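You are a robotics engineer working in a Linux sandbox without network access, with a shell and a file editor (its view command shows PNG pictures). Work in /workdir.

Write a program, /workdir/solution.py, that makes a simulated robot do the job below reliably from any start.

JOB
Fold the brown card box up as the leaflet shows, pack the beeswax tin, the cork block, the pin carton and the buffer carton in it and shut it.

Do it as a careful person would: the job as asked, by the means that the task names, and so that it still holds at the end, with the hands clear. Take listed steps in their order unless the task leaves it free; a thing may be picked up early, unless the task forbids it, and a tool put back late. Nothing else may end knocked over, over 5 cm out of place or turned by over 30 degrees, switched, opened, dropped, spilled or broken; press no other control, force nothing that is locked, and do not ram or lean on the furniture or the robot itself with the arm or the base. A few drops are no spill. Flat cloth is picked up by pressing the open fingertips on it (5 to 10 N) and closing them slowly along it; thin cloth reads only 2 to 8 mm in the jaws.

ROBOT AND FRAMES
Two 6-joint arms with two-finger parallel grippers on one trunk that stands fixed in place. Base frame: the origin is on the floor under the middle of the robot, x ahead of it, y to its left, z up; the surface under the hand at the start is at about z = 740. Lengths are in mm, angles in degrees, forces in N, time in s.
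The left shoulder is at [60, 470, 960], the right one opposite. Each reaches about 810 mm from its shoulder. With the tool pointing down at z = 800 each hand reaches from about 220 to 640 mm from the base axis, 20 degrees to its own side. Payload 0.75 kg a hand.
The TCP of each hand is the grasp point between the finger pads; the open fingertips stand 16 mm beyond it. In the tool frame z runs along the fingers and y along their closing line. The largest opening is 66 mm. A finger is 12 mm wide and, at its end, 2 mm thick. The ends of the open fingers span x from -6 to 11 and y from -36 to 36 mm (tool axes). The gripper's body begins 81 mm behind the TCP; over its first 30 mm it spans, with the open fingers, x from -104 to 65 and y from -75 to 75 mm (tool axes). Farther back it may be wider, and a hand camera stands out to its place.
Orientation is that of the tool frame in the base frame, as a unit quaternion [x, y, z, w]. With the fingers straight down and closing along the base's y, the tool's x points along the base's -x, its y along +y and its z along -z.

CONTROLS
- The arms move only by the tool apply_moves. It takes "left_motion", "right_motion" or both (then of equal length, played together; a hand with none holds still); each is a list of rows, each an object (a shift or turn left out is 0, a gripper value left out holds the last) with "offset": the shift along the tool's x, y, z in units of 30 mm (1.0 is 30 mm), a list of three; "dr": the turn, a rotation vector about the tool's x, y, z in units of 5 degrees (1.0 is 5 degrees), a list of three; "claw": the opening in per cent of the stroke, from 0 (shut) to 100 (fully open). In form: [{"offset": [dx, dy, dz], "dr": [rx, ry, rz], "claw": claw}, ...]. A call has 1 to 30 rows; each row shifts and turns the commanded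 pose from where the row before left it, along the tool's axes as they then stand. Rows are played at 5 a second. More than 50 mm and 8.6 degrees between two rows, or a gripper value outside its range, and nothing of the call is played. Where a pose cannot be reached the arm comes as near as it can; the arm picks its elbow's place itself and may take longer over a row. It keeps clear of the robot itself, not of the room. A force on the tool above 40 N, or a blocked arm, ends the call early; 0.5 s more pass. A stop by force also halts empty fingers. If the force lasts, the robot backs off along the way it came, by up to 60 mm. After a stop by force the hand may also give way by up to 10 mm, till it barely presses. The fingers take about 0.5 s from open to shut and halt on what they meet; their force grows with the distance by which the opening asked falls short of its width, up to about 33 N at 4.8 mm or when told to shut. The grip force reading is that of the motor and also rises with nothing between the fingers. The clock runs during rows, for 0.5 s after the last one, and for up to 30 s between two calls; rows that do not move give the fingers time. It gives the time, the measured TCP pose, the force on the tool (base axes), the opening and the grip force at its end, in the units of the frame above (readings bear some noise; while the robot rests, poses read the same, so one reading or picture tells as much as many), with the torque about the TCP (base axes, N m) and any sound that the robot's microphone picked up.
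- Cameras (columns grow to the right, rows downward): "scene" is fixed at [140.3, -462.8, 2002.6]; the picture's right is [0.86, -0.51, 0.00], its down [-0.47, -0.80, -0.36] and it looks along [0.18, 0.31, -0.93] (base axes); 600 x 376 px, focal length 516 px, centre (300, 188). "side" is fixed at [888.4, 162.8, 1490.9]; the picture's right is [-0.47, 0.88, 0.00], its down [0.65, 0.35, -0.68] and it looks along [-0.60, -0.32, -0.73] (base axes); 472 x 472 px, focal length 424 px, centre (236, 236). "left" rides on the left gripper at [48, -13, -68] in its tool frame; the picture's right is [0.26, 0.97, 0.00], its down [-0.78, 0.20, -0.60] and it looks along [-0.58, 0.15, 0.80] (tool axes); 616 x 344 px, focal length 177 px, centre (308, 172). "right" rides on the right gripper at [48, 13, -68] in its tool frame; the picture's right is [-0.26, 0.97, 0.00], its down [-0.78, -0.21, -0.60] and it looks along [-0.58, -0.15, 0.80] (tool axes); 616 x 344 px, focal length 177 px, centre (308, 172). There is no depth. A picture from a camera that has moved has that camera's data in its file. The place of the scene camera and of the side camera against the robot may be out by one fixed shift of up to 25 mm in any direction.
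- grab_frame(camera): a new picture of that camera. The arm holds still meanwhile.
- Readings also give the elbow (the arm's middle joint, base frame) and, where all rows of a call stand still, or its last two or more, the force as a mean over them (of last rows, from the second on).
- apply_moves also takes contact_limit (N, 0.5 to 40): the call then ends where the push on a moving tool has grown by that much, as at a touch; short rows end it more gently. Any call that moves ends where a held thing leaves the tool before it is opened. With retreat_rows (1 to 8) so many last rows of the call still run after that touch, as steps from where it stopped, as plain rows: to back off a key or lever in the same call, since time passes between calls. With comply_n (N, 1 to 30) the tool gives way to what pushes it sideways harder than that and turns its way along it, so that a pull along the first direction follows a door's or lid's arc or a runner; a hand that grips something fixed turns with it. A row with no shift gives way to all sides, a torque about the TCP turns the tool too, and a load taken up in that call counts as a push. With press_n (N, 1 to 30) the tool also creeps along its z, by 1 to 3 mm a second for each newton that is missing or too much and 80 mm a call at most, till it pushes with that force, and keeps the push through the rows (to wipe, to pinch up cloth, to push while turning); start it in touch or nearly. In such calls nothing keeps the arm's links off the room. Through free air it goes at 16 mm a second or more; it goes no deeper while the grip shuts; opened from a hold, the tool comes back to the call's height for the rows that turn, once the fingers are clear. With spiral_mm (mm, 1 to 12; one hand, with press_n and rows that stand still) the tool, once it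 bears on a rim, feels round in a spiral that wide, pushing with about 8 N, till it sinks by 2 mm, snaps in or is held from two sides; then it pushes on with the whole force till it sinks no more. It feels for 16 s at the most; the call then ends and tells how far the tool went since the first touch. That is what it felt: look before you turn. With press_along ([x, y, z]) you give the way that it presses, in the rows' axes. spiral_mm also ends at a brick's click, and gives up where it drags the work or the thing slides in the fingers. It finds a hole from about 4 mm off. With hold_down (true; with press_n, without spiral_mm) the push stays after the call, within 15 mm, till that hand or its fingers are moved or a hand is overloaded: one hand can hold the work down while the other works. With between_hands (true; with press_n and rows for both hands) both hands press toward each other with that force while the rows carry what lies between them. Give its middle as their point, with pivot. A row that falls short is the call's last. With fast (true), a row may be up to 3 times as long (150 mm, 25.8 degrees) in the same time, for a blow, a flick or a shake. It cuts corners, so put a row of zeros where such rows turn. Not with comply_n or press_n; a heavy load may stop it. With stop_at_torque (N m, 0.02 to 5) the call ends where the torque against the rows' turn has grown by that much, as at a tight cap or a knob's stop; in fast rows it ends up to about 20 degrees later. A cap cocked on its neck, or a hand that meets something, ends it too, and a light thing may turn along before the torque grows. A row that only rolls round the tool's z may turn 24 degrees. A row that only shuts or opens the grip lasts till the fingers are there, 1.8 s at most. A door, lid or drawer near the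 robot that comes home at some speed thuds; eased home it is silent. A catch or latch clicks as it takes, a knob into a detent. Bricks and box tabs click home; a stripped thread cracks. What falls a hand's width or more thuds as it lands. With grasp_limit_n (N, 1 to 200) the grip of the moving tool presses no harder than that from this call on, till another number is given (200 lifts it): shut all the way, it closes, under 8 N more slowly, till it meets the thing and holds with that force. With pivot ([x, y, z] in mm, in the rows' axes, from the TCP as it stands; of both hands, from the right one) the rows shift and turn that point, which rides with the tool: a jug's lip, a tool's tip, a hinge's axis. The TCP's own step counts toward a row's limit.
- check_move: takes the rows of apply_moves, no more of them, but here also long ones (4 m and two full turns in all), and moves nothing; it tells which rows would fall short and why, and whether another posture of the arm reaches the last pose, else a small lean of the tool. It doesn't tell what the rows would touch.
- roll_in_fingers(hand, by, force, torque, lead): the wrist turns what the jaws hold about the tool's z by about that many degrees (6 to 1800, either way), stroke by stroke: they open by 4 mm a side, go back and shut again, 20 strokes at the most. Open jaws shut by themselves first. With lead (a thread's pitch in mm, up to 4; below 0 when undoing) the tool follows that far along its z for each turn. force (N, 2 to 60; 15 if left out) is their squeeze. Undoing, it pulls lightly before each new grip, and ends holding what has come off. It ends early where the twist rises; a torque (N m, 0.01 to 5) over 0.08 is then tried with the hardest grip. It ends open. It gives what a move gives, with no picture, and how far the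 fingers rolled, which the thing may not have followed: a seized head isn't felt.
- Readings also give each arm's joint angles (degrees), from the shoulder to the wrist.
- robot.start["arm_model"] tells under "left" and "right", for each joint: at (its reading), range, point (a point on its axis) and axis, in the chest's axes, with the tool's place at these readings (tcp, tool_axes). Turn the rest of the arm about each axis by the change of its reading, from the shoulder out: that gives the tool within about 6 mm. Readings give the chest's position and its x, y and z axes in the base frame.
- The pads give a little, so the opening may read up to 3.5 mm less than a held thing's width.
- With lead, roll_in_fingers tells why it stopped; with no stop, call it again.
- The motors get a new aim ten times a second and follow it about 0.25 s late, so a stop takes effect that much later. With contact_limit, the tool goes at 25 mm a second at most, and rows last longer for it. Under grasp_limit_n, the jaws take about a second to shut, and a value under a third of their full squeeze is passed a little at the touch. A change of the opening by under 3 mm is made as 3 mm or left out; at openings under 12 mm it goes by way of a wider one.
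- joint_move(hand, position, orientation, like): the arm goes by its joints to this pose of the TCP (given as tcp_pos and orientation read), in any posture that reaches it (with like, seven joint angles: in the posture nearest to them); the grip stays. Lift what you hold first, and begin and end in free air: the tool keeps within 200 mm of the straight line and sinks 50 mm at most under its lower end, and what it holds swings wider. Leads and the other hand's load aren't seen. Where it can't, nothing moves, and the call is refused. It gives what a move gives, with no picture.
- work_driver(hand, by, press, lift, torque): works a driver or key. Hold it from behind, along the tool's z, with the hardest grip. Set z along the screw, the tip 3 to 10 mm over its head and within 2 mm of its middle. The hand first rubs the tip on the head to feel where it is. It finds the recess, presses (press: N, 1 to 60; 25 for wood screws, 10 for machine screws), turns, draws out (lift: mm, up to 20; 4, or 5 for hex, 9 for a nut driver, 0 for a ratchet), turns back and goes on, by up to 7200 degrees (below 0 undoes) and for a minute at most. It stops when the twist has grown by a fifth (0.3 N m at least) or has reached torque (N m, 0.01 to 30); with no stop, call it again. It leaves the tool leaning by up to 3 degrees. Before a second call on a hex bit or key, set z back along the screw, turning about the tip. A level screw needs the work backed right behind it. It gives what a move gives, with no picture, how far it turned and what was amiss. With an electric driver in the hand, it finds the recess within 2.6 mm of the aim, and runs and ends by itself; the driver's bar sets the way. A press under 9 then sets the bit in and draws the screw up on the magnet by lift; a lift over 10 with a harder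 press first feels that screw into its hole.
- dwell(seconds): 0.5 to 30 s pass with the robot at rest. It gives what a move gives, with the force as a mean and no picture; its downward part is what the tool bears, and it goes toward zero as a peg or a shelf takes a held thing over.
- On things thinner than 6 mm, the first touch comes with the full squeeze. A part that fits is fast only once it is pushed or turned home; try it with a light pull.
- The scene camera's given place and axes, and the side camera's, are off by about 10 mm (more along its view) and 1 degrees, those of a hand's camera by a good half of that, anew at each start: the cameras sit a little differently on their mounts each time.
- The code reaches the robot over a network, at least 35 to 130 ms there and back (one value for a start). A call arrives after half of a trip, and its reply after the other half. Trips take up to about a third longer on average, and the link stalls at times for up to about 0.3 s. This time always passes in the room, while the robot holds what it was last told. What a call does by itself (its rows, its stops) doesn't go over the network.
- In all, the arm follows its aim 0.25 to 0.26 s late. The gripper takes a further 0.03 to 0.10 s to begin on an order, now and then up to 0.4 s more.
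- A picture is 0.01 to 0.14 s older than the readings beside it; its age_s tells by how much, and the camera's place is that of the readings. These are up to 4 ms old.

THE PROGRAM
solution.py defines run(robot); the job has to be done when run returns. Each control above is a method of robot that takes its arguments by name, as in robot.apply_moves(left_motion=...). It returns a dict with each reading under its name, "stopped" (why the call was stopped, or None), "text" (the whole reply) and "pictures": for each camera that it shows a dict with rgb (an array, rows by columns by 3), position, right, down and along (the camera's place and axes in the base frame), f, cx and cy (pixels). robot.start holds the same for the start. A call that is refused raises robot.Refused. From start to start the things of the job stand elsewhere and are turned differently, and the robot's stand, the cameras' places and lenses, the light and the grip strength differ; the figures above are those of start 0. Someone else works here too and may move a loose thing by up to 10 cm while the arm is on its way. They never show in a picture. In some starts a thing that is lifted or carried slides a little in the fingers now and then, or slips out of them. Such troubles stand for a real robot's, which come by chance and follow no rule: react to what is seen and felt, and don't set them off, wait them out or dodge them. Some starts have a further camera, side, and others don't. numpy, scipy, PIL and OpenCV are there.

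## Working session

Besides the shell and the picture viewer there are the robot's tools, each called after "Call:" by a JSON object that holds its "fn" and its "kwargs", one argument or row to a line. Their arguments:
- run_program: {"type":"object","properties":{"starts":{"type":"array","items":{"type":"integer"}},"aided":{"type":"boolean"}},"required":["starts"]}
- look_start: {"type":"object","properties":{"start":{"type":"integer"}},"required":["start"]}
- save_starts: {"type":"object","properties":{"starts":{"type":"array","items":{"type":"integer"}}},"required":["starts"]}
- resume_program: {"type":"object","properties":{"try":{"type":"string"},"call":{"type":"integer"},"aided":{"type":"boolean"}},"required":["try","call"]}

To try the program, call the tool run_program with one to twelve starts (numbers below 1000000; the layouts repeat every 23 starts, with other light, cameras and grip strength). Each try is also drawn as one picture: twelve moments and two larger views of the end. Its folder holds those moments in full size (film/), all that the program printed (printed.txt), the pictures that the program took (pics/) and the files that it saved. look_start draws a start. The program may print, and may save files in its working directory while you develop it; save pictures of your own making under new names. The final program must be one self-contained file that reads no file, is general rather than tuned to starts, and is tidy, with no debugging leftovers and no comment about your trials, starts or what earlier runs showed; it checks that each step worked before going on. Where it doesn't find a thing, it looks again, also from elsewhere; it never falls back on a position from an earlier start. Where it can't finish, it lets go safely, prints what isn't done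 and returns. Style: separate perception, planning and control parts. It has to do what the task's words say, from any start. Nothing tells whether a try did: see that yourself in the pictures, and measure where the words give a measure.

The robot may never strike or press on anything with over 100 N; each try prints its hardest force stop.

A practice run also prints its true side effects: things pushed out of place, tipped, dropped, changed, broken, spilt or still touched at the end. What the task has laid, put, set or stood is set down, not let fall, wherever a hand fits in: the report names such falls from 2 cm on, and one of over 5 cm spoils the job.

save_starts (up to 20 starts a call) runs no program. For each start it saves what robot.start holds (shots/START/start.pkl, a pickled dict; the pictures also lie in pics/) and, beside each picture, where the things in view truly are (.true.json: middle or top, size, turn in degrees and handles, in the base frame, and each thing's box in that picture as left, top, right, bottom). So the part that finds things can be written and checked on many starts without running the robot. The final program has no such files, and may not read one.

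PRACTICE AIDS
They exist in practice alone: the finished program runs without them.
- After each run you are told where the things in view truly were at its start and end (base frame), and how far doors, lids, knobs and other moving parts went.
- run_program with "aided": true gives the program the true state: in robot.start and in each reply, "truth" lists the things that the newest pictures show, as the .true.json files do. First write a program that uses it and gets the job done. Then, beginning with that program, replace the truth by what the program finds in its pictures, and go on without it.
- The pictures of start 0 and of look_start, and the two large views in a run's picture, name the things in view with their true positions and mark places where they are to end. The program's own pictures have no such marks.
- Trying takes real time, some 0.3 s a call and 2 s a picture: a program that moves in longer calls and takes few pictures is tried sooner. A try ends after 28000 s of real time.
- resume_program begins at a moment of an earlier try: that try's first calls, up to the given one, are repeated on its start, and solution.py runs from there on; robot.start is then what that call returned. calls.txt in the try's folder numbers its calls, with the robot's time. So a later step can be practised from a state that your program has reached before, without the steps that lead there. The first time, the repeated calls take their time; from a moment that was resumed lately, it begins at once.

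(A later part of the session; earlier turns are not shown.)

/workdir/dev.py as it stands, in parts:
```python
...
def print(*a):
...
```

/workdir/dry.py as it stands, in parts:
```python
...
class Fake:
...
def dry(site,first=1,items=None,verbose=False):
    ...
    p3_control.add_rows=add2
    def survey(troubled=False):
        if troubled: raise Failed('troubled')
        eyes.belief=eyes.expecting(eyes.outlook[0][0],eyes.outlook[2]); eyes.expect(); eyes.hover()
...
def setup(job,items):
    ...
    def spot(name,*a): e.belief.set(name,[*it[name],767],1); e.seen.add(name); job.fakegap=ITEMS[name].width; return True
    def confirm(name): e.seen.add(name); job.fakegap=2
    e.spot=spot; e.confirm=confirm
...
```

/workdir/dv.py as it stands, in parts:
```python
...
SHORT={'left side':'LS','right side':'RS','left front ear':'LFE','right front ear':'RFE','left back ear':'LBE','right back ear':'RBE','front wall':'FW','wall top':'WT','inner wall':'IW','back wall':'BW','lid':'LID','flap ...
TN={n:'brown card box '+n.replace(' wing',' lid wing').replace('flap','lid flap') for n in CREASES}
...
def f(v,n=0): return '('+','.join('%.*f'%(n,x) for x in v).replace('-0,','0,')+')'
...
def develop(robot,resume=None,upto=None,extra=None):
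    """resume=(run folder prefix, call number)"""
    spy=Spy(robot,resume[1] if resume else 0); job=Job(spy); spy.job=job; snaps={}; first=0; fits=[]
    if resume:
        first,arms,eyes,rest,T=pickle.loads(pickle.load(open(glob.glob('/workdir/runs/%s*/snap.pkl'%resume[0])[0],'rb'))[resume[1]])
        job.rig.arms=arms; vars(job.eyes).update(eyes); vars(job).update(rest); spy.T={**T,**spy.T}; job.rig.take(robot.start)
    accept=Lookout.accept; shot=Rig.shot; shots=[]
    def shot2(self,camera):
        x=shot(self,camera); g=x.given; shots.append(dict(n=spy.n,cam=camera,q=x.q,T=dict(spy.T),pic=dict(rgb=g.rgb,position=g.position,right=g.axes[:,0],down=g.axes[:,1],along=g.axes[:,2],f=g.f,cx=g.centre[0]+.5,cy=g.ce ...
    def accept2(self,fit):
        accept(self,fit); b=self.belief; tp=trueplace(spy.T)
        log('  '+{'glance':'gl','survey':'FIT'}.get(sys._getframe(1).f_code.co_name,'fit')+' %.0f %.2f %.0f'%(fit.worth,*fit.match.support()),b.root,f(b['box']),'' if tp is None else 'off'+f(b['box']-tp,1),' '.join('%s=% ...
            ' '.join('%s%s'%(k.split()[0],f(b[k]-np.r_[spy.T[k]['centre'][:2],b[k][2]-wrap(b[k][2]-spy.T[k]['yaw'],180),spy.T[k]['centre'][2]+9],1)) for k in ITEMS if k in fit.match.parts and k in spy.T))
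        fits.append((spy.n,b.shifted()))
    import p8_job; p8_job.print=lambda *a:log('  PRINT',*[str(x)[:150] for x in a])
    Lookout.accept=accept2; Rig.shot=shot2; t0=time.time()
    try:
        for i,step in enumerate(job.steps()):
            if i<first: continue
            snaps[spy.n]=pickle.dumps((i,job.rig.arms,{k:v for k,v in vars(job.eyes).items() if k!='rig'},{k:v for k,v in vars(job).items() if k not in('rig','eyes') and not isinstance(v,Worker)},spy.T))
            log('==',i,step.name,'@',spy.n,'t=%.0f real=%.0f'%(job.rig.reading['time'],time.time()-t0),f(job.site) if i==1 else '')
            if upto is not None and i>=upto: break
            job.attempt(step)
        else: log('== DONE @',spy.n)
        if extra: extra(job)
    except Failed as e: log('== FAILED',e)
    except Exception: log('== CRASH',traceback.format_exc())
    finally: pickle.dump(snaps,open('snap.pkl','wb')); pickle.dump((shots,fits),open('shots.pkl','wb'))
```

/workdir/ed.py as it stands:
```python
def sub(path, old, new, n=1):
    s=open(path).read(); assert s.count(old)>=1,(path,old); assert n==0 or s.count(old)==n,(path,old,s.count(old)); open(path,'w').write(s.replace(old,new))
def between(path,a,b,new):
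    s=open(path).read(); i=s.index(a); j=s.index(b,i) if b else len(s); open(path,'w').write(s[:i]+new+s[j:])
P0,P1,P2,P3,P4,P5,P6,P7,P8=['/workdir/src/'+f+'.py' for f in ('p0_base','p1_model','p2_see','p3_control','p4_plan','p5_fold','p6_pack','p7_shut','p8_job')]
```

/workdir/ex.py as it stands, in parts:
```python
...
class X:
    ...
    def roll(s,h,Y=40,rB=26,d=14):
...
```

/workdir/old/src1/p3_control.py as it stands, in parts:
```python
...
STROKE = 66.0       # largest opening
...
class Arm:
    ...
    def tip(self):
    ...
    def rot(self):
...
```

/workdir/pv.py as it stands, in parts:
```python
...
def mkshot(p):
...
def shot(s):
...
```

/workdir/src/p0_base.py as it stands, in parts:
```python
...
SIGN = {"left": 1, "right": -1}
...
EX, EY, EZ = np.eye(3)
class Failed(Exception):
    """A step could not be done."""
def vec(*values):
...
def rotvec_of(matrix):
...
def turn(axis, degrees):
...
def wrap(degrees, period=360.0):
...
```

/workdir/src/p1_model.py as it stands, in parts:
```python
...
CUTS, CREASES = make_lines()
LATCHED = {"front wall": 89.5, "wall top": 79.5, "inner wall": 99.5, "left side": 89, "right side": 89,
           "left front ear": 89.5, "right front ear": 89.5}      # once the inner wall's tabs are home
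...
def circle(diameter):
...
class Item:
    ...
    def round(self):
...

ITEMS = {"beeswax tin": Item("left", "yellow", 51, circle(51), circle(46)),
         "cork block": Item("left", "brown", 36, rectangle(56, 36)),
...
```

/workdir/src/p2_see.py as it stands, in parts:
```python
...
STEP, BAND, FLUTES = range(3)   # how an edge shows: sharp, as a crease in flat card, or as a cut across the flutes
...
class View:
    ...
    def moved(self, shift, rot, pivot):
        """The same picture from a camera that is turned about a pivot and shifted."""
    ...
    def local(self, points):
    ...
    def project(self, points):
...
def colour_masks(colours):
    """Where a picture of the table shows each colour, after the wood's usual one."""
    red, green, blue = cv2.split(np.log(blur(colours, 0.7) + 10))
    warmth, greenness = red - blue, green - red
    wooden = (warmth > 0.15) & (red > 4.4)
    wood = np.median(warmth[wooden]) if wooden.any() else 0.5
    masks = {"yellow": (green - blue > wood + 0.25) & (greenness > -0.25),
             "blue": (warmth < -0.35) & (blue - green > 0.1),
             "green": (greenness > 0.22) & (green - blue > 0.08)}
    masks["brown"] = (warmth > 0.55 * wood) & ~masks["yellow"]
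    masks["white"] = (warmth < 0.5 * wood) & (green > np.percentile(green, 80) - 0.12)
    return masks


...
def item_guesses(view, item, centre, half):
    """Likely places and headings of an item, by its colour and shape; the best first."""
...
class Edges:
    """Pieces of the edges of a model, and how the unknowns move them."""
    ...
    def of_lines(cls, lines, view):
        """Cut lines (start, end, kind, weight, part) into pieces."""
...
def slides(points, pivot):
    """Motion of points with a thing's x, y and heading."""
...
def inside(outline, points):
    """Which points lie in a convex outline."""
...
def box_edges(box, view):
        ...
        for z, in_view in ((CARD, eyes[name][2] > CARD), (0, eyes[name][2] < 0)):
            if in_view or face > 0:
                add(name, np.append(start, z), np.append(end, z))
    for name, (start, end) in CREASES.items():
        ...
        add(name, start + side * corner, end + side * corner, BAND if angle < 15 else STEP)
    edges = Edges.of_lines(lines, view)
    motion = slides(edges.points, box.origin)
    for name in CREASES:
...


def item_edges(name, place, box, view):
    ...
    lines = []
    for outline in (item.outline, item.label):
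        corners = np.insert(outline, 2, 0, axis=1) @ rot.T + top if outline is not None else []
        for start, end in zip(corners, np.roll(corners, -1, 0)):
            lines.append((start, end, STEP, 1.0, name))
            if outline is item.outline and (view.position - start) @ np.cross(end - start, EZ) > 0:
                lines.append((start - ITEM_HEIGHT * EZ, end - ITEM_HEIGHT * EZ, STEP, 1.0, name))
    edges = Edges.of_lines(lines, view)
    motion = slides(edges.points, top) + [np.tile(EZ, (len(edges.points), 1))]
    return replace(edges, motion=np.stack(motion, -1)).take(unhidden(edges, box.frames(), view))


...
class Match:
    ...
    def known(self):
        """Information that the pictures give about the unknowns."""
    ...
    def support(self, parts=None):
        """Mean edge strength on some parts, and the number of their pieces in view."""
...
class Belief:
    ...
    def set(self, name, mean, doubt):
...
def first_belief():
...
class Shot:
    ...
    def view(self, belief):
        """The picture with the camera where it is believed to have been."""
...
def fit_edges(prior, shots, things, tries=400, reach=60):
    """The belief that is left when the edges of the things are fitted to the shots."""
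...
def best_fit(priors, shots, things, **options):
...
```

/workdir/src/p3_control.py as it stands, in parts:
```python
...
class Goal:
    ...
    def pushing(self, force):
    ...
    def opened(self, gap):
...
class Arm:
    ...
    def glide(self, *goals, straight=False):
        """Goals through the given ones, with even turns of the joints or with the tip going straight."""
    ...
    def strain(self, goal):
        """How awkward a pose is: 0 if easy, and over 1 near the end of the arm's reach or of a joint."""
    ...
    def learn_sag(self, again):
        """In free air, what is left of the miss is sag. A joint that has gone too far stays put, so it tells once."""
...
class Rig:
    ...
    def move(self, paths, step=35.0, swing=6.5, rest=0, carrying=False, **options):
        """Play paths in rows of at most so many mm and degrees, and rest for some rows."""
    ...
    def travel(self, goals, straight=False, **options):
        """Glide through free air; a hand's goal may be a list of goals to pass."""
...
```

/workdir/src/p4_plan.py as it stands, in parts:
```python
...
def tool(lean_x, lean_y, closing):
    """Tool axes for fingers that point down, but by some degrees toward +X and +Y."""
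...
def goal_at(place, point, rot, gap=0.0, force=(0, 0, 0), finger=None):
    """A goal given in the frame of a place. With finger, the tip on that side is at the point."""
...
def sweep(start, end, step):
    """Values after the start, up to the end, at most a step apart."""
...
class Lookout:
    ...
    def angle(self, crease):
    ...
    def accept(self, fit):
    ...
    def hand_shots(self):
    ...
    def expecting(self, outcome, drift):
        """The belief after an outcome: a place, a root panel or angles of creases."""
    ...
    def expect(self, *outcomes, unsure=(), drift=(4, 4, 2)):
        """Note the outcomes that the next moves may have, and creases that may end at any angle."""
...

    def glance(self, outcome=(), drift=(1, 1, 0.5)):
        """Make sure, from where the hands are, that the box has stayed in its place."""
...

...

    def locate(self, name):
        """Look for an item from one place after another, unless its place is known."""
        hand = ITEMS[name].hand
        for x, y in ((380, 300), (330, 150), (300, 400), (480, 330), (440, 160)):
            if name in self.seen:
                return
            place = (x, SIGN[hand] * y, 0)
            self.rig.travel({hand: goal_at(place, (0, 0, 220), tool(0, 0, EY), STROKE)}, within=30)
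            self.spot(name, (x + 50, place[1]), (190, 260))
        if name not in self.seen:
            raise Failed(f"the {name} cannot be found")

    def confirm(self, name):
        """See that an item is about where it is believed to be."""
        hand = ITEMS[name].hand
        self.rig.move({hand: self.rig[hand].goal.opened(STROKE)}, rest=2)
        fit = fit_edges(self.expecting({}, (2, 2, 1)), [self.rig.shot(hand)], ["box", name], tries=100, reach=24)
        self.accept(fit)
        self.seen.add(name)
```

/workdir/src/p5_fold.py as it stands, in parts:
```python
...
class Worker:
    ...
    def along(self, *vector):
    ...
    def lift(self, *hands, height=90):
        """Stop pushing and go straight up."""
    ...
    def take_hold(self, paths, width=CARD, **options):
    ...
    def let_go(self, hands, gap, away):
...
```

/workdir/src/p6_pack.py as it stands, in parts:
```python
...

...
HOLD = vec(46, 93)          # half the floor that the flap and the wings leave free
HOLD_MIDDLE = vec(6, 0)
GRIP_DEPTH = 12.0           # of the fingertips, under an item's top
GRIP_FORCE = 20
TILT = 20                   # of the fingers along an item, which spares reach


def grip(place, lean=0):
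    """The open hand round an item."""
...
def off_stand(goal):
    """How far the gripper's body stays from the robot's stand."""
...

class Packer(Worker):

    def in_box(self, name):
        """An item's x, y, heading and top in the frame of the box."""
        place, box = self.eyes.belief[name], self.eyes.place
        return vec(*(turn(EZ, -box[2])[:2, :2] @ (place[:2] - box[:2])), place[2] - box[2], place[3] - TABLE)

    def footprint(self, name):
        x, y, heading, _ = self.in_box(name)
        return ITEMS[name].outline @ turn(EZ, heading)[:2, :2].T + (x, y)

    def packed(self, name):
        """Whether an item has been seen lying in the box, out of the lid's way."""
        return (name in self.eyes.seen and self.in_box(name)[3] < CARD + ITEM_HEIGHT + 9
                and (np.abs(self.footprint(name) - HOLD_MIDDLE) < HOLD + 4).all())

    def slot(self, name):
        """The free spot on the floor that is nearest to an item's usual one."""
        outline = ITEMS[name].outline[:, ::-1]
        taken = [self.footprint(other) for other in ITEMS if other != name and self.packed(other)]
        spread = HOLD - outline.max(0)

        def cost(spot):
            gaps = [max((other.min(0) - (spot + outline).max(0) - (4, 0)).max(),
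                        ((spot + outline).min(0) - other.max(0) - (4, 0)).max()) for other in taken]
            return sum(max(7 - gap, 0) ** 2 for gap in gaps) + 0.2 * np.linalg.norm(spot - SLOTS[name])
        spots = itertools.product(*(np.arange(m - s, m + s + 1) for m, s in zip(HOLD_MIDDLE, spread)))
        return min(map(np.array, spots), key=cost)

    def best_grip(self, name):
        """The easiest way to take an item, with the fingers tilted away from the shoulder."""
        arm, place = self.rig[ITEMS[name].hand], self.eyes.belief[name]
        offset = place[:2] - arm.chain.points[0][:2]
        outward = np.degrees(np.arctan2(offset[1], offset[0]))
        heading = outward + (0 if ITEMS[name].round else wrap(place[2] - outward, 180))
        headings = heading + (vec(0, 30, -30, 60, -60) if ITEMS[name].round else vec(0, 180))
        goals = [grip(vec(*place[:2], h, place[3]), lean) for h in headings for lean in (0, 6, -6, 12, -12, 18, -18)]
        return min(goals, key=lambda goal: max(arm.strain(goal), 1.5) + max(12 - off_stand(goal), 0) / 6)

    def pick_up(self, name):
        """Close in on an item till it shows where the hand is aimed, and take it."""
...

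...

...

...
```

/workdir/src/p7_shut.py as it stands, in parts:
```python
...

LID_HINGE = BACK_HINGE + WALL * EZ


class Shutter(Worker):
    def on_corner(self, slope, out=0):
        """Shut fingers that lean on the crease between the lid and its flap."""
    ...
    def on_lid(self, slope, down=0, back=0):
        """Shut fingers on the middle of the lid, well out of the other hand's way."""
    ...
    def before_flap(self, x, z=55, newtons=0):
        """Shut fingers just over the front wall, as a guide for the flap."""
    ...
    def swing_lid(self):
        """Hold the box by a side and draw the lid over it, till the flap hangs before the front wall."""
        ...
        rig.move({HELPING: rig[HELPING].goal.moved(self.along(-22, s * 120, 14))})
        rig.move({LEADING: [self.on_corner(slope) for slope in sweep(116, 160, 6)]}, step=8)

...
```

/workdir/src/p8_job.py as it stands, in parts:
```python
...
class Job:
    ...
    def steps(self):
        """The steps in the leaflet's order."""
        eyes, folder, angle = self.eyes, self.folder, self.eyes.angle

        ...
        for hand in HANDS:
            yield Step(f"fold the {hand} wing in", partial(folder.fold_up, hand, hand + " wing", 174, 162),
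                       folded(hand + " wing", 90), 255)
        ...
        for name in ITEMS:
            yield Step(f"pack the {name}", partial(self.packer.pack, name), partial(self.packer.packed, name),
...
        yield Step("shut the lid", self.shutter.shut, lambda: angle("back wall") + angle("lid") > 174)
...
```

View /workdir/v/a.png

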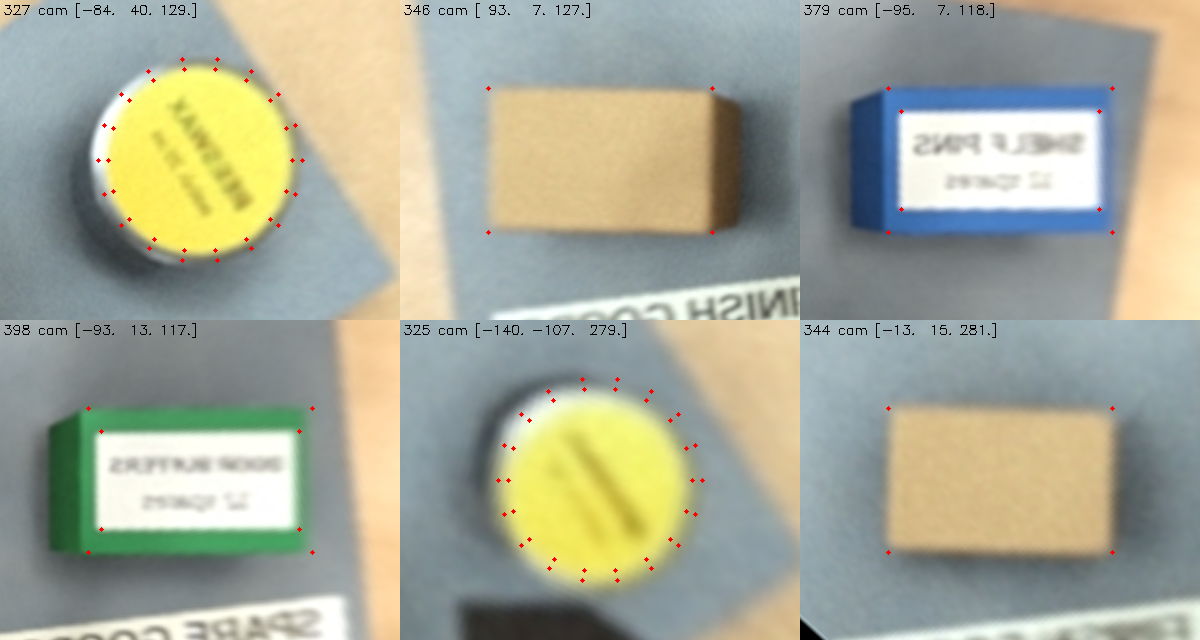

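```bash
cd /workdir && python3 - <<'E'
from ed import *
sub(P1,"circle(46)","circle(47.5)")
between(P2,"    for outline in (item.outline, item.label):","    edges = Edges.of_lines(lines, view)\n    motion = slides(edges.points, top)","""    for outline in (item.outline, item.label):
        corners = np.insert(outline, 2, 0, axis=1) @ rot.T + top if outline is not None else []
        for start, end in zip(corners, np.roll(corners, -1, 0)):
            if outline is item.label or not item.round:
                lines.append((start, end, STEP, 1.0, name))
            if outline is item.outline and (view.position - start) @ np.cross(end - start, EZ) > 0:
                lines.append((start - ITEM_HEIGHT * EZ, end - ITEM_HEIGHT * EZ, STEP, 1.0, name))
""")
sub(P2,"""    masks = {"yellow": (green - blue > wood + 0.25) & (greenness > -0.25),""","""    masks = {"yellow": (green - 0.65 * red - 0.35 * blue > 0.1) & (warmth > 0.25) & (greenness < 0.15),""")
E
cat > t13.py <<'E'
from pv import *
import collections
res=collections.defaultdict(list)
for s in range(23):
    S,T=shot(s); o=''
    for cam in ('left','right','scene'):
        if cam not in S['pictures']: continue
        x=mkshot(dict(cam=cam,pic=S['pictures'][cam],reading=S)); b=first_belief(); b.set('box',(2000,0,0),1); v=x.view(b)
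        for name,it in ITEMS.items():
            if name not in T: continue
            c=vec(*T[name]['centre'])+9*EZ; P=v.project(c+np.insert(circle(50),2,0,axis=1)); 
            if (P<3).any() or (P>v.size-3).any() or v.local(c)[2]<50 or v.planes[P[:,1].astype(int),P[:,0].astype(int),3].min()<.5: continue
            if cam!='scene' and np.linalg.norm(v.position-c)>520: continue
            g=item_guesses(v,it,(430,SIGN[it.hand]*300),(190,260))
            d=[round(np.linalg.norm(p[:2]-c[:2])) for p in g]
            ok=bool(d) and d[0]<45; res[name,cam!='scene'].append(ok)
            if not ok: print(s,cam,name,d,round(np.linalg.norm(v.position-c)),v.rgb[int(P[:,1].mean()),int(P[:,0].mean())])
print({k:(sum(v),len(v)) for k,v in res.items()})
E
python3 t13.py
```

```text
2 scene buffer carton [] 970 [110 116 119]
16 left cork block [47, 360, 22] 444 [163 162 161]
{('beeswax tin', True): (17, 17), ('cork block', True): (21, 22), ('pin carton', True): (21, 21), ('buffer carton', True): (19, 19), ('buffer carton', False): (16, 17), ('pin carton', False): (16, 16), ('beeswax tin', False): (11, 11), ('cork block', False): (13, 13)}
```

```bash
cd /workdir && python3 - <<'E'
from ed import *
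between(P4,"    def glance(","    def survey(",'''    def glance(self, *outcomes, drift=(1, 1, 0.5)):
        """Make sure, from where the hands are, that the box has stayed in its place."""
        priors = [self.expecting(outcome, drift) for outcome in outcomes or [{}]]
        fit = best_fit(priors, self.hand_shots(), ["box"], tries=100, reach=20 + 5 * drift[0])
        if fit.match.support()[0] < GOOD_FIT - 0.05 * bool(outcomes):
            if not outcomes:
                self.expect()
            raise Failed("the box is not where it was")
        self.accept(fit)

''')
between(P4,"    def locate(","",'''    def locate(self, name):
        """Look for an item from one place after another, unless its place is known."""
        hand = ITEMS[name].hand
        for x, y in ((330, 290), (280, 160), (270, 420), (430, 330), (390, 170)):
            if name not in self.seen:
                place = (x, SIGN[hand] * y, 0)
                self.rig.travel({hand: goal_at(place, (0, 0, 220), tool(15, 0, EY), STROKE)}, within=30)
                self.spot(name, (x + 90, place[1]), (190, 260))
        if name not in self.seen:
            raise Failed(f"the {name} cannot be found")

    def confirm(self, name, place):
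        """Whether an item shows about at a place over the box."""
        prior = self.expecting({}, (2, 2, 1))
        prior.set(name, place, (4, 4, 0.1 if ITEMS[name].round else 4, 2))
        fit = fit_edges(prior, [self.rig.shot(ITEMS[name].hand)], ["box", name], tries=200, reach=24)
        shows = fit.match.support([name])[0] > GOOD_FIT - 0.05
        if shows:
            self.accept(fit)
        return shows
''')
between(P6,"class Packer(Worker):","",'''class Packer(Worker):

    def __init__(self, rig, eyes):
        super().__init__(rig, eyes)
        self.stowed = {}        # outlines, in the frame of the box, of the items that lie well in it

    def in_box(self, name):
        """An item's place in the frame of the box."""
        place, box = self.eyes.belief[name], self.eyes.place
        return vec(*(turn(EZ, -box[2])[:2, :2] @ (place[:2] - box[:2])), place[2] - box[2], place[3] - TABLE)

    def note_if_stowed(self, name):
        """Note an item that has been seen lying in the box, out of the lid's way."""
        x, y, heading, top = self.in_box(name)
        outline = ITEMS[name].outline @ turn(EZ, heading)[:2, :2].T + (x, y)
        if top < CARD + ITEM_HEIGHT + 6 and (np.abs(outline - HOLD_MIDDLE) < HOLD + 3).all():
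            self.stowed[name] = outline

    def slot(self, name):
        """The free spot on the floor that is nearest to an item's usual one."""
        half = ITEMS[name].outline.max(0)[::-1]

        def cost(spot):
            gaps = [np.maximum(other.min(0) - spot - half, spot - half - other.max(0)).max() for other in self.stowed.values()]
            return sum(max(8 - gap, 0) ** 2 for gap in gaps) + 2 * np.linalg.norm(spot - SLOTS[name])
        spots = itertools.product(*(np.arange(m - s, m + s + 0.1, 0.5) for m, s in zip(HOLD_MIDDLE, HOLD - half)))
        return min(map(np.array, spots), key=cost)

    def best_grip(self, name):
        """The easiest way to take an item, with the fingers tilted away from the shoulder if they can be."""
        arm, place = self.rig[ITEMS[name].hand], self.eyes.belief[name]
        offset = place[:2] - arm.chain.points[0][:2]
        outward = np.degrees(np.arctan2(offset[1], offset[0]))
        heading = outward + (0 if ITEMS[name].round else wrap(place[2] - outward, 180))
        headings = heading + (vec(0, 30, -30, 60, -60) if ITEMS[name].round else vec(0, 180))
        goals = [grip(vec(*place[:2], h, place[3]), lean) for h in headings for lean in (0, 6, -6, 12, -12, 18, -18)]
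        return min(goals, key=lambda goal: max(arm.strain(goal), 1.5) + max(12 - off_stand(goal), 0) / 6)

    def pick_up(self, name):
        """Close in on an item till it shows where the hand is aimed, and take it."""
        hand, eyes, rig = ITEMS[name].hand, self.eyes, self.rig
        for _ in range(6):
            eyes.locate(name)
            aim = self.best_grip(name)
            near = aim.moved(-32 * aim.rot[:, 2])
            rig.travel({hand: [near.moved(50 * EZ), near]}, straight=True, within=3)
            if eyes.spot(name, aim.tip[:2], (90, 90)):
                goal = self.best_grip(name)
                if np.linalg.norm(goal.tip - aim.tip) < 8 and np.linalg.norm(rotvec_of(goal.rot @ aim.rot.T)) < 0.2:
                    break
        else:
            raise Failed(f"the {name} does not stay where it is seen")
        eyes.seen.discard(name)
        rig.move({hand: [goal.moved(-24 * goal.rot[:, 2]), goal]}, step=5, contact_limit=13)
        self.take_hold({hand: goal.opened(0)}, ITEMS[name].width, grasp_limit_n=GRIP_FORCE)

    def pack(self, name):
        item, rig, eyes = ITEMS[name], self.rig, self.eyes
        hand, s = item.hand, SIGN[item.hand]
        eyes.expect()
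        self.pick_up(name)
        slot = self.slot(name)

        def place(spot, height):
            x, y, top = self.goal((*spot, CARD + ITEM_HEIGHT + height), np.eye(3)).tip
            return vec(x, y, eyes.place[2] - 90 * s, top)

        def above(spot, height):
            return grip(place(spot, height)).opened(0)

        def carry(path, **options):
            rig.move({hand: path}, carrying=True, **options)
            if rig[hand].gap < item.width - 6:
                raise Failed(f"the {name} has slipped out")

        start, spot, lower = rig[hand].goal, slot, 0
        carry(start.moved((above(slot, OVER_WALL).tip - start.tip) * EZ), step=12)
        carry(rig[hand].glide(above((slot[0], s * 130), OVER_WALL), above(slot, OVER_WALL), straight=True), step=20)
        rig[hand].learn_sag(again=False)
        carry(above(slot, 28), step=12)
        held = place(slot, 28) + np.insert(rig[hand].tip - rig[hand].goal.tip, 2, 0)
        if eyes.confirm(name, held):
            spot, lower = slot - (eyes.belief[name] - held)[:2] @ turn(EZ, eyes.place[2])[:2, :2], (held - eyes.belief[name])[3]
        rig[hand].learn_sag(again=False)
        carry([above(spot, 24 + lower), above(spot, 4 + lower), above(spot, lower).pushing(-2 * EZ)], step=5)
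        if rig[hand].tip[2] > rig[hand].goal.tip[2] + 8:
            raise Failed(f"the {name} does not go down to the floor")
        self.let_go([hand], item.width + 6, 30 * EZ)
        rig.move({hand: [above(spot, 65).opened(item.width + 6), above(spot, 70).opened(STROKE)]}, rest=2)
        if eyes.confirm(name, place(slot, 0)):
            self.note_if_stowed(name)
        self.lift(hand, height=120)
''')
sub(P6,'''SLOTS = {"beeswax tin": (3, 64), "cork block": (-13, 2), "pin carton": (34, -6), "buffer carton": (-13, -62)}''','''SLOTS = {"beeswax tin": (3, 63.5), "cork block": (-10, 1.5), "pin carton": (35, -6), "buffer carton": (-10, -62.5)}''')
sub(P6,"HOLD = vec(46, 93) ","HOLD = vec(47, 92) ")
sub(P6,"GRIP_FORCE = 20\n","GRIP_FORCE = 20\nOVER_WALL = 49.0            # an item's height over the floor as it is carried in\n")
sub(P8,"""partial(self.packer.packed, name),
                       None if any(map(self.packer.packed, ITEMS)) else 344)""","""lambda: name in packer.stowed,
                       None if packer.stowed else 344)""")
sub(P8,"partial(self.packer.pack, name)","partial(packer.pack, name)")
sub(P8,"eyes, folder, angle = self.eyes, self.folder, self.eyes.angle","eyes, folder, packer, angle = self.eyes, self.folder, self.packer, self.eyes.angle")
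sub(P8,'''hand + " wing", 174, 162)''','''hand + " wing", 174, 155)''')
sub(P1,'"wall top": 79.5, "inner wall": 99.5','"wall top": 83, "inner wall": 96')
between(P7,"        rig.move({LEADING: [self.on_corner(slope) for slope in sweep(116, 160","",'''        rig.move({LEADING: [self.on_corner(slope) for slope in sweep(116, AJAR - 4, 6)]}, step=8)

    def take_over(self):
        """Hold the lid ajar by its middle, so that the hand at its edge comes free."""
        rig, s = self.rig, SIGN[HELPING]
        rig.travel({HELPING: self.on_lid(AJAR).moved(self.along(0, s * 130, 50))})
        self.eyes.glance({"back wall": 90, "lid": AJAR - 90}, drift=(7, 4, 3))
        for height in (32, 18, 9, 3):
            rig.place({HELPING: self.on_lid(AJAR).moved(height * EZ)}, within=10)
        rig.move({HELPING: self.on_lid(AJAR, 1.5)})
        hook = rig[LEADING].goal.pushing(0)
        rig.move({LEADING: [hook.moved(20 * EZ), hook.moved(self.along(-50, 0, 32))]}, step=6)
        rig.place({LEADING: self.before_flap(-88, 100)}, within=10)

    def tuck_flap(self, slope):
        """Bend the flap in over the front wall and lower the lid a little. Tells whether the flap is inside."""
        rig = self.rig
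        rig.place({LEADING: [self.before_flap(-88, 70), self.before_flap(-82)]})
        bending = ((-68, 1), (-58, 2), (-50, 3.5))
        rig.move({LEADING: [self.before_flap(x, newtons=push) for x, push in bending],
                  HELPING: [self.on_lid(slope, 1.5 + push / 2, 0.6 * push) for _, push in bending]}, step=4, rest=2)
        rig.move({HELPING: [self.on_lid(162, 5, 2), self.on_lid(167, 8, 2)]}, step=3, rest=2)
        rig.move({LEADING: [self.before_flap(-58), self.before_flap(-82, 62)], HELPING: self.on_lid(167, 4)}, step=6)
        self.eyes.glance(*({"back wall": 89, "lid": 79, "flap": flap} for flap in (96, 60)), drift=(5, 3, 2))
        return self.angle("flap") > 82

    def shut(self):
        rig = self.rig
        self.eyes.expect({"back wall": 88, "lid": 93, "flap": 87}, {"back wall": 90, "lid": 75, "flap": 62},
                         {"back wall": 54, "lid": 47, "flap": 58}, drift=(8, 6, 4))
        self.swing_lid()
        self.take_over()
        for slope in (AJAR - 3, AJAR + 2, AJAR - 5, AJAR):
            if self.tuck_flap(rig[HELPING].goal and AJAR):
                rig.move({HELPING: self.on_lid(180, 9)}, step=4, rest=2)
                break
            rig.move({LEADING: self.before_flap(-90, 62), HELPING: [self.on_lid(slope - 5), self.on_lid(slope, 1.5)]}, step=4)
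        rig.move({LEADING: self.before_flap(-88, 62).moved(self.along(0, SIGN[LEADING] * 130, 20))})
        rig.move({HELPING: [self.on_lid(180).moved(self.along(0, SIGN[HELPING] * y, z)) for y, z in ((0, 35), (125, 75))]})
''')
sub(P7,"""        for slope in (AJAR - 3, AJAR + 2, AJAR - 5, AJAR):
            if self.tuck_flap(rig[HELPING].goal and AJAR):
                rig.move({HELPING: self.on_lid(180, 9)}, step=4, rest=2)
                break
            rig.move({LEADING: self.before_flap(-90, 62), HELPING: [self.on_lid(slope - 5), self.on_lid(slope, 1.5)]}, step=4)
""","""        for slope, then in itertools.pairwise(AJAR + vec(0, -3, 2, -5, 0)):
            if self.tuck_flap(slope):
                rig.move({HELPING: self.on_lid(180, 9)}, step=4, rest=2)
                break
            rig.move({LEADING: self.before_flap(-90, 62), HELPING: [self.on_lid(then - 5), self.on_lid(then, 1.5)]}, step=4)
""")
sub(P7,"LID_HINGE = BACK_HINGE + WALL * EZ\n","LID_HINGE = BACK_HINGE + WALL * EZ\nAJAR = 154      # the slope at which the flap's edge can pass over the front wall\n")
sub('dry.py',"    def confirm(name): e.seen.add(name); job.fakegap=2","    def confirm(name,place): e.belief.set(name,place,1); job.fakegap=2 if place[3]<765 else job.fakegap; return True")
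sub('dv.py',"""' '.join('%s=%.0f(%+.0f)'%(v,b[k][0],b[k][0]-spy.T.get(TN[k],{}).get('now',0)) for k,v in SHORT.items() if abs(b[k][0])>4 or abs(spy.T.get(TN[k],{}).get('now',0))>4),""",
 """' '.join('%s=%.0f(%+.0f)'%(v,b[k][0],b[k][0]-spy.T.get(TN[k],{}).get('now',0)) for k,v in SHORT.items() if (abs(b[k][0])>4 or abs(spy.T.get(TN[k],{}).get('now',0))>4) and not (b.latched and k in LATCHED) and not set(ITEMS)&set(fit.match.parts)),""")
sub('dv.py',"' '.join('%s%s'%(k.split()[0],f(","' '.join('%s %.2f/%.0f %s'%(k.split()[0],*fit.match.support([k]),f(")
sub('dv.py',"{k:v for k,v in vars(job).items() if k not in('rig','eyes') and not isinstance(v,Worker)},spy.T))","{k:v for k,v in vars(job).items() if k not in('rig','eyes') and not isinstance(v,Worker)}|{'stowed':job.packer.stowed},spy.T))")
sub('dv.py',"vars(job).update(rest);","job.packer.stowed=rest.pop('stowed',{}); vars(job).update(rest);")
E
./R "resume=('080_start8',311)"
```

```text
(no output)
```

Call:
{"fn": "resume_program", "kwargs": {
  "try": "080_start8",
  "call": 16,
  "aided": true
}}

```text
start 8: the program ran to its end; ended at 82 s after 23 calls; force stops 0; side effects: none; picture: runs/081_start8/film.png
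truly, at the start (base frame, mm): brown card box middle [290.0, 7.0, 741.0], turned -103.0 degrees; beeswax tin middle [427.0, 248.0, 758.0], turned -124.0 degrees; brown card box inside top [292.0, 6.0, 743.0], turned -103.0 degrees; cork block middle [358.0, 295.0, 758.0], turned -116.0 degrees; pin carton middle [461.0, -275.0, 758.0], turned -110.0 degrees; buffer carton middle [381.0, -253.0, 758.0], turned -99.0 degrees; brown card box right lid wing middle [423.0, -145.0, 741.0], turned to 0.0 degrees (shut 90.0, open 0.0); brown card box right back ear middle [341.0, -137.0, 741.0], turned to 0.0 degrees (shut 90.0, open 0.0); spare goods board middle [415.0, -263.0, 744.0], turned -105.0 degrees; brown card box right side middle [261.0, -118.0, 741.0], turned to 0.0 degrees (shut 90.0, open 0.0); brown card box lid middle [447.0, -30.0, 741.0], turned to -0.0 degrees (shut 90.0, open 0.0); brown card box back wall middle [371.0, -12.0, 741.0], turned to -0.0 degrees (shut 90.0, open 0.0); brown card box left back ear middle [400.0, 112.0, 741.0], turned to 0.0 degrees (shut 90.0, open 0.0); brown card box left side middle [319.0, 132.0, 741.0], turned to 0.0 degrees (shut 90.0, open 0.0); finish goods board middle [387.0, 275.0, 744.0], turned -124.0 degrees; brown card box lid flap middle [519.0, -47.0, 741.0], turned to 0.0 degrees (shut 90.0, open 0.0)
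truly, at the end (base frame, mm): brown card box middle [333.0, -14.0, 742.0], turned -97.0 degrees; beeswax tin middle [427.0, 248.0, 758.0], turned -124.0 degrees; brown card box inside top [335.0, -14.0, 743.0], turned -97.0 degrees; cork block middle [358.0, 295.0, 758.0], turned -116.0 degrees; pin carton middle [461.0, -275.0, 758.0], turned -110.0 degrees; buffer carton middle [381.0, -253.0, 758.0], turned -99.0 degrees; brown card box right side middle [318.0, -141.0, 742.0], turned to 0.5 degrees (shut 90.0, open 0.0); brown card box left side middle [349.0, 114.0, 742.0], turned to 0.5 degrees (shut 90.0, open 0.0); brown card box left front ear middle [264.0, 124.0, 742.0], turned to -0.0 degrees (shut 90.0, open 0.0); brown card box right back ear middle [400.0, -151.0, 742.0], turned to 0.5 degrees (shut 90.0, open 0.0); brown card box right front ear middle [233.0, -130.0, 742.0], turned to -0.0 degrees (shut 90.0, open 0.0); brown card box left back ear middle [431.0, 103.0, 742.0], turned to 0.3 degrees (shut 90.0, open 0.0); finish goods board middle [387.0, 275.0, 744.0], turned -124.0 degrees; spare goods board middle [415.0, -263.0, 744.0], turned -105.0 degrees; brown card box back wall middle [416.0, -24.0, 741.0], turned to 0.0 degrees (shut 90.0, open 0.0); brown card box right lid wing middle [482.0, -150.0, 742.0], turned to 0.1 degrees (shut 90.0, open 0.0)
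truly, parts that move: brown card box right lid wing turns from 90 (shut) to 0 (open) degrees: 0 at the start, 0 to 0.1 on the way, 0.1 at the end; brown card box right back ear turns from 90 (shut) to 0 (open) degrees: 0 at the start, 0 to 0.5 on the way, 0.5 at the end; brown card box right side turns from 90 (shut) to 0 (open) degrees: 0 at the start, 0 to 0.5 on the way, 0.5 at the end; brown card box lid turns from 90 (shut) to 0 (open) degrees: -0 at the start, -0 to -0 on the way, 0 at the end; brown card box back wall turns from 90 (shut) to 0 (open) degrees: -0 at the start, -0 to 0.1 on the way, 0 at the end; brown card box left back ear turns from 90 (shut) to 0 (open) degrees: 0 at the start, 0 to 0.3 on the way, 0.3 at the end; brown card box left side turns from 90 (shut) to 0 (open) degrees: 0 at the start, 0 to 0.5 on the way, 0.5 at the end; brown card box lid flap turns from 90 (shut) to 0 (open) degrees: 0 at the start, 0 to 0 on the way, 0 at the end
```

Call:
{"fn": "resume_program", "kwargs": {
  "try": "080_start8",
  "call": 311,
  "aided": true
}}

```text
start 8: the program ran to its end; ended at 1255 s after 180 calls; force stops 0; side effects: none; picture: runs/082_start8/film.png
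truly, at the start (base frame, mm): brown card box middle [290.0, 7.0, 741.0], turned -103.0 degrees; beeswax tin middle [427.0, 248.0, 758.0], turned -124.0 degrees; brown card box inside top [292.0, 6.0, 743.0], turned -103.0 degrees; cork block middle [358.0, 295.0, 758.0], turned -116.0 degrees; pin carton middle [461.0, -275.0, 758.0], turned -110.0 degrees; buffer carton middle [381.0, -253.0, 758.0], turned -99.0 degrees; brown card box right lid wing middle [423.0, -145.0, 741.0], turned to 0.0 degrees (shut 90.0, open 0.0); brown card box right back ear middle [341.0, -137.0, 741.0], turned to 0.0 degrees (shut 90.0, open 0.0); spare goods board middle [415.0, -263.0, 744.0], turned -105.0 degrees; brown card box right side middle [261.0, -118.0, 741.0], turned to 0.0 degrees (shut 90.0, open 0.0); brown card box lid middle [447.0, -30.0, 741.0], turned to -0.0 degrees (shut 90.0, open 0.0); brown card box back wall middle [371.0, -12.0, 741.0], turned to -0.0 degrees (shut 90.0, open 0.0); brown card box left back ear middle [400.0, 112.0, 741.0], turned to 0.0 degrees (shut 90.0, open 0.0); brown card box left side middle [319.0, 132.0, 741.0], turned to 0.0 degrees (shut 90.0, open 0.0); finish goods board middle [387.0, 275.0, 744.0], turned -124.0 degrees; brown card box lid flap middle [519.0, -47.0, 741.0], turned to 0.0 degrees (shut 90.0, open 0.0)
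truly, at the end (base frame, mm): brown card box middle [315.0, 11.0, 741.0], turned -88.0 degrees; beeswax tin middle [317.0, 75.0, 752.0], turned 177.0 degrees; brown card box inside top [317.0, 11.0, 743.0], turned -88.0 degrees; cork block middle [303.0, 15.0, 752.0], turned -91.0 degrees; pin carton middle [355.0, 3.0, 752.0], turned -87.0 degrees; buffer carton middle [308.0, -53.0, 752.0], turned -87.0 degrees; brown card box right lid wing middle [375.0, -86.0, 829.0], turned to 103.6 degrees (shut 90.0, open 0.0); brown card box left lid wing middle [369.0, 111.0, 829.0], turned to 103.5 degrees (shut 90.0, open 0.0); brown card box lid flap middle [357.0, 12.0, 893.0], turned to 44.6 degrees (shut 90.0, open 0.0); brown card box lid middle [387.0, 13.0, 830.0], turned to 53.1 degrees (shut 90.0, open 0.0); brown card box right side middle [318.0, -95.0, 763.0], turned to 91.8 degrees (shut 90.0, open 0.0); brown card box right back ear middle [377.0, -69.0, 762.0], turned to 88.2 degrees (shut 90.0, open 0.0); brown card box left side middle [312.0, 116.0, 763.0], turned to 91.8 degrees (shut 90.0, open 0.0); brown card box left back ear middle [372.0, 94.0, 762.0], turned to 88.2 degrees (shut 90.0, open 0.0); finish goods board middle [387.0, 275.0, 744.0], turned -124.0 degrees; brown card box wall top middle [257.0, 9.0, 785.0], turned to 87.9 degrees (shut 90.0, open 0.0)
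truly, parts that move: brown card box right lid wing turns from 90 (shut) to 0 (open) degrees: 0 at the start, 0 to 172 on the way, 103.6 at the end; brown card box right back ear turns from 90 (shut) to 0 (open) degrees: 0 at the start, 0 to 117.5 on the way, 88.2 at the end; brown card box right side turns from 90 (shut) to 0 (open) degrees: 0 at the start, 0 to 92 on the way, 91.8 at the end; brown card box lid turns from 90 (shut) to 0 (open) degrees: -0 at the start, -0.5 to 92.3 on the way, 53.1 at the end; brown card box back wall turns from 90 (shut) to 0 (open) degrees: -0 at the start, -0 to 90.6 on the way, 52.7 at the end; brown card box left back ear turns from 90 (shut) to 0 (open) degrees: 0 at the start, 0 to 94.2 on the way, 88.2 at the end; brown card box left side turns from 90 (shut) to 0 (open) degrees: 0 at the start, 0 to 92 on the way, 91.8 at the end; brown card box lid flap turns from 90 (shut) to 0 (open) degrees: 0 at the start, 0 to 103.5 on the way, 44.6 at the end
```

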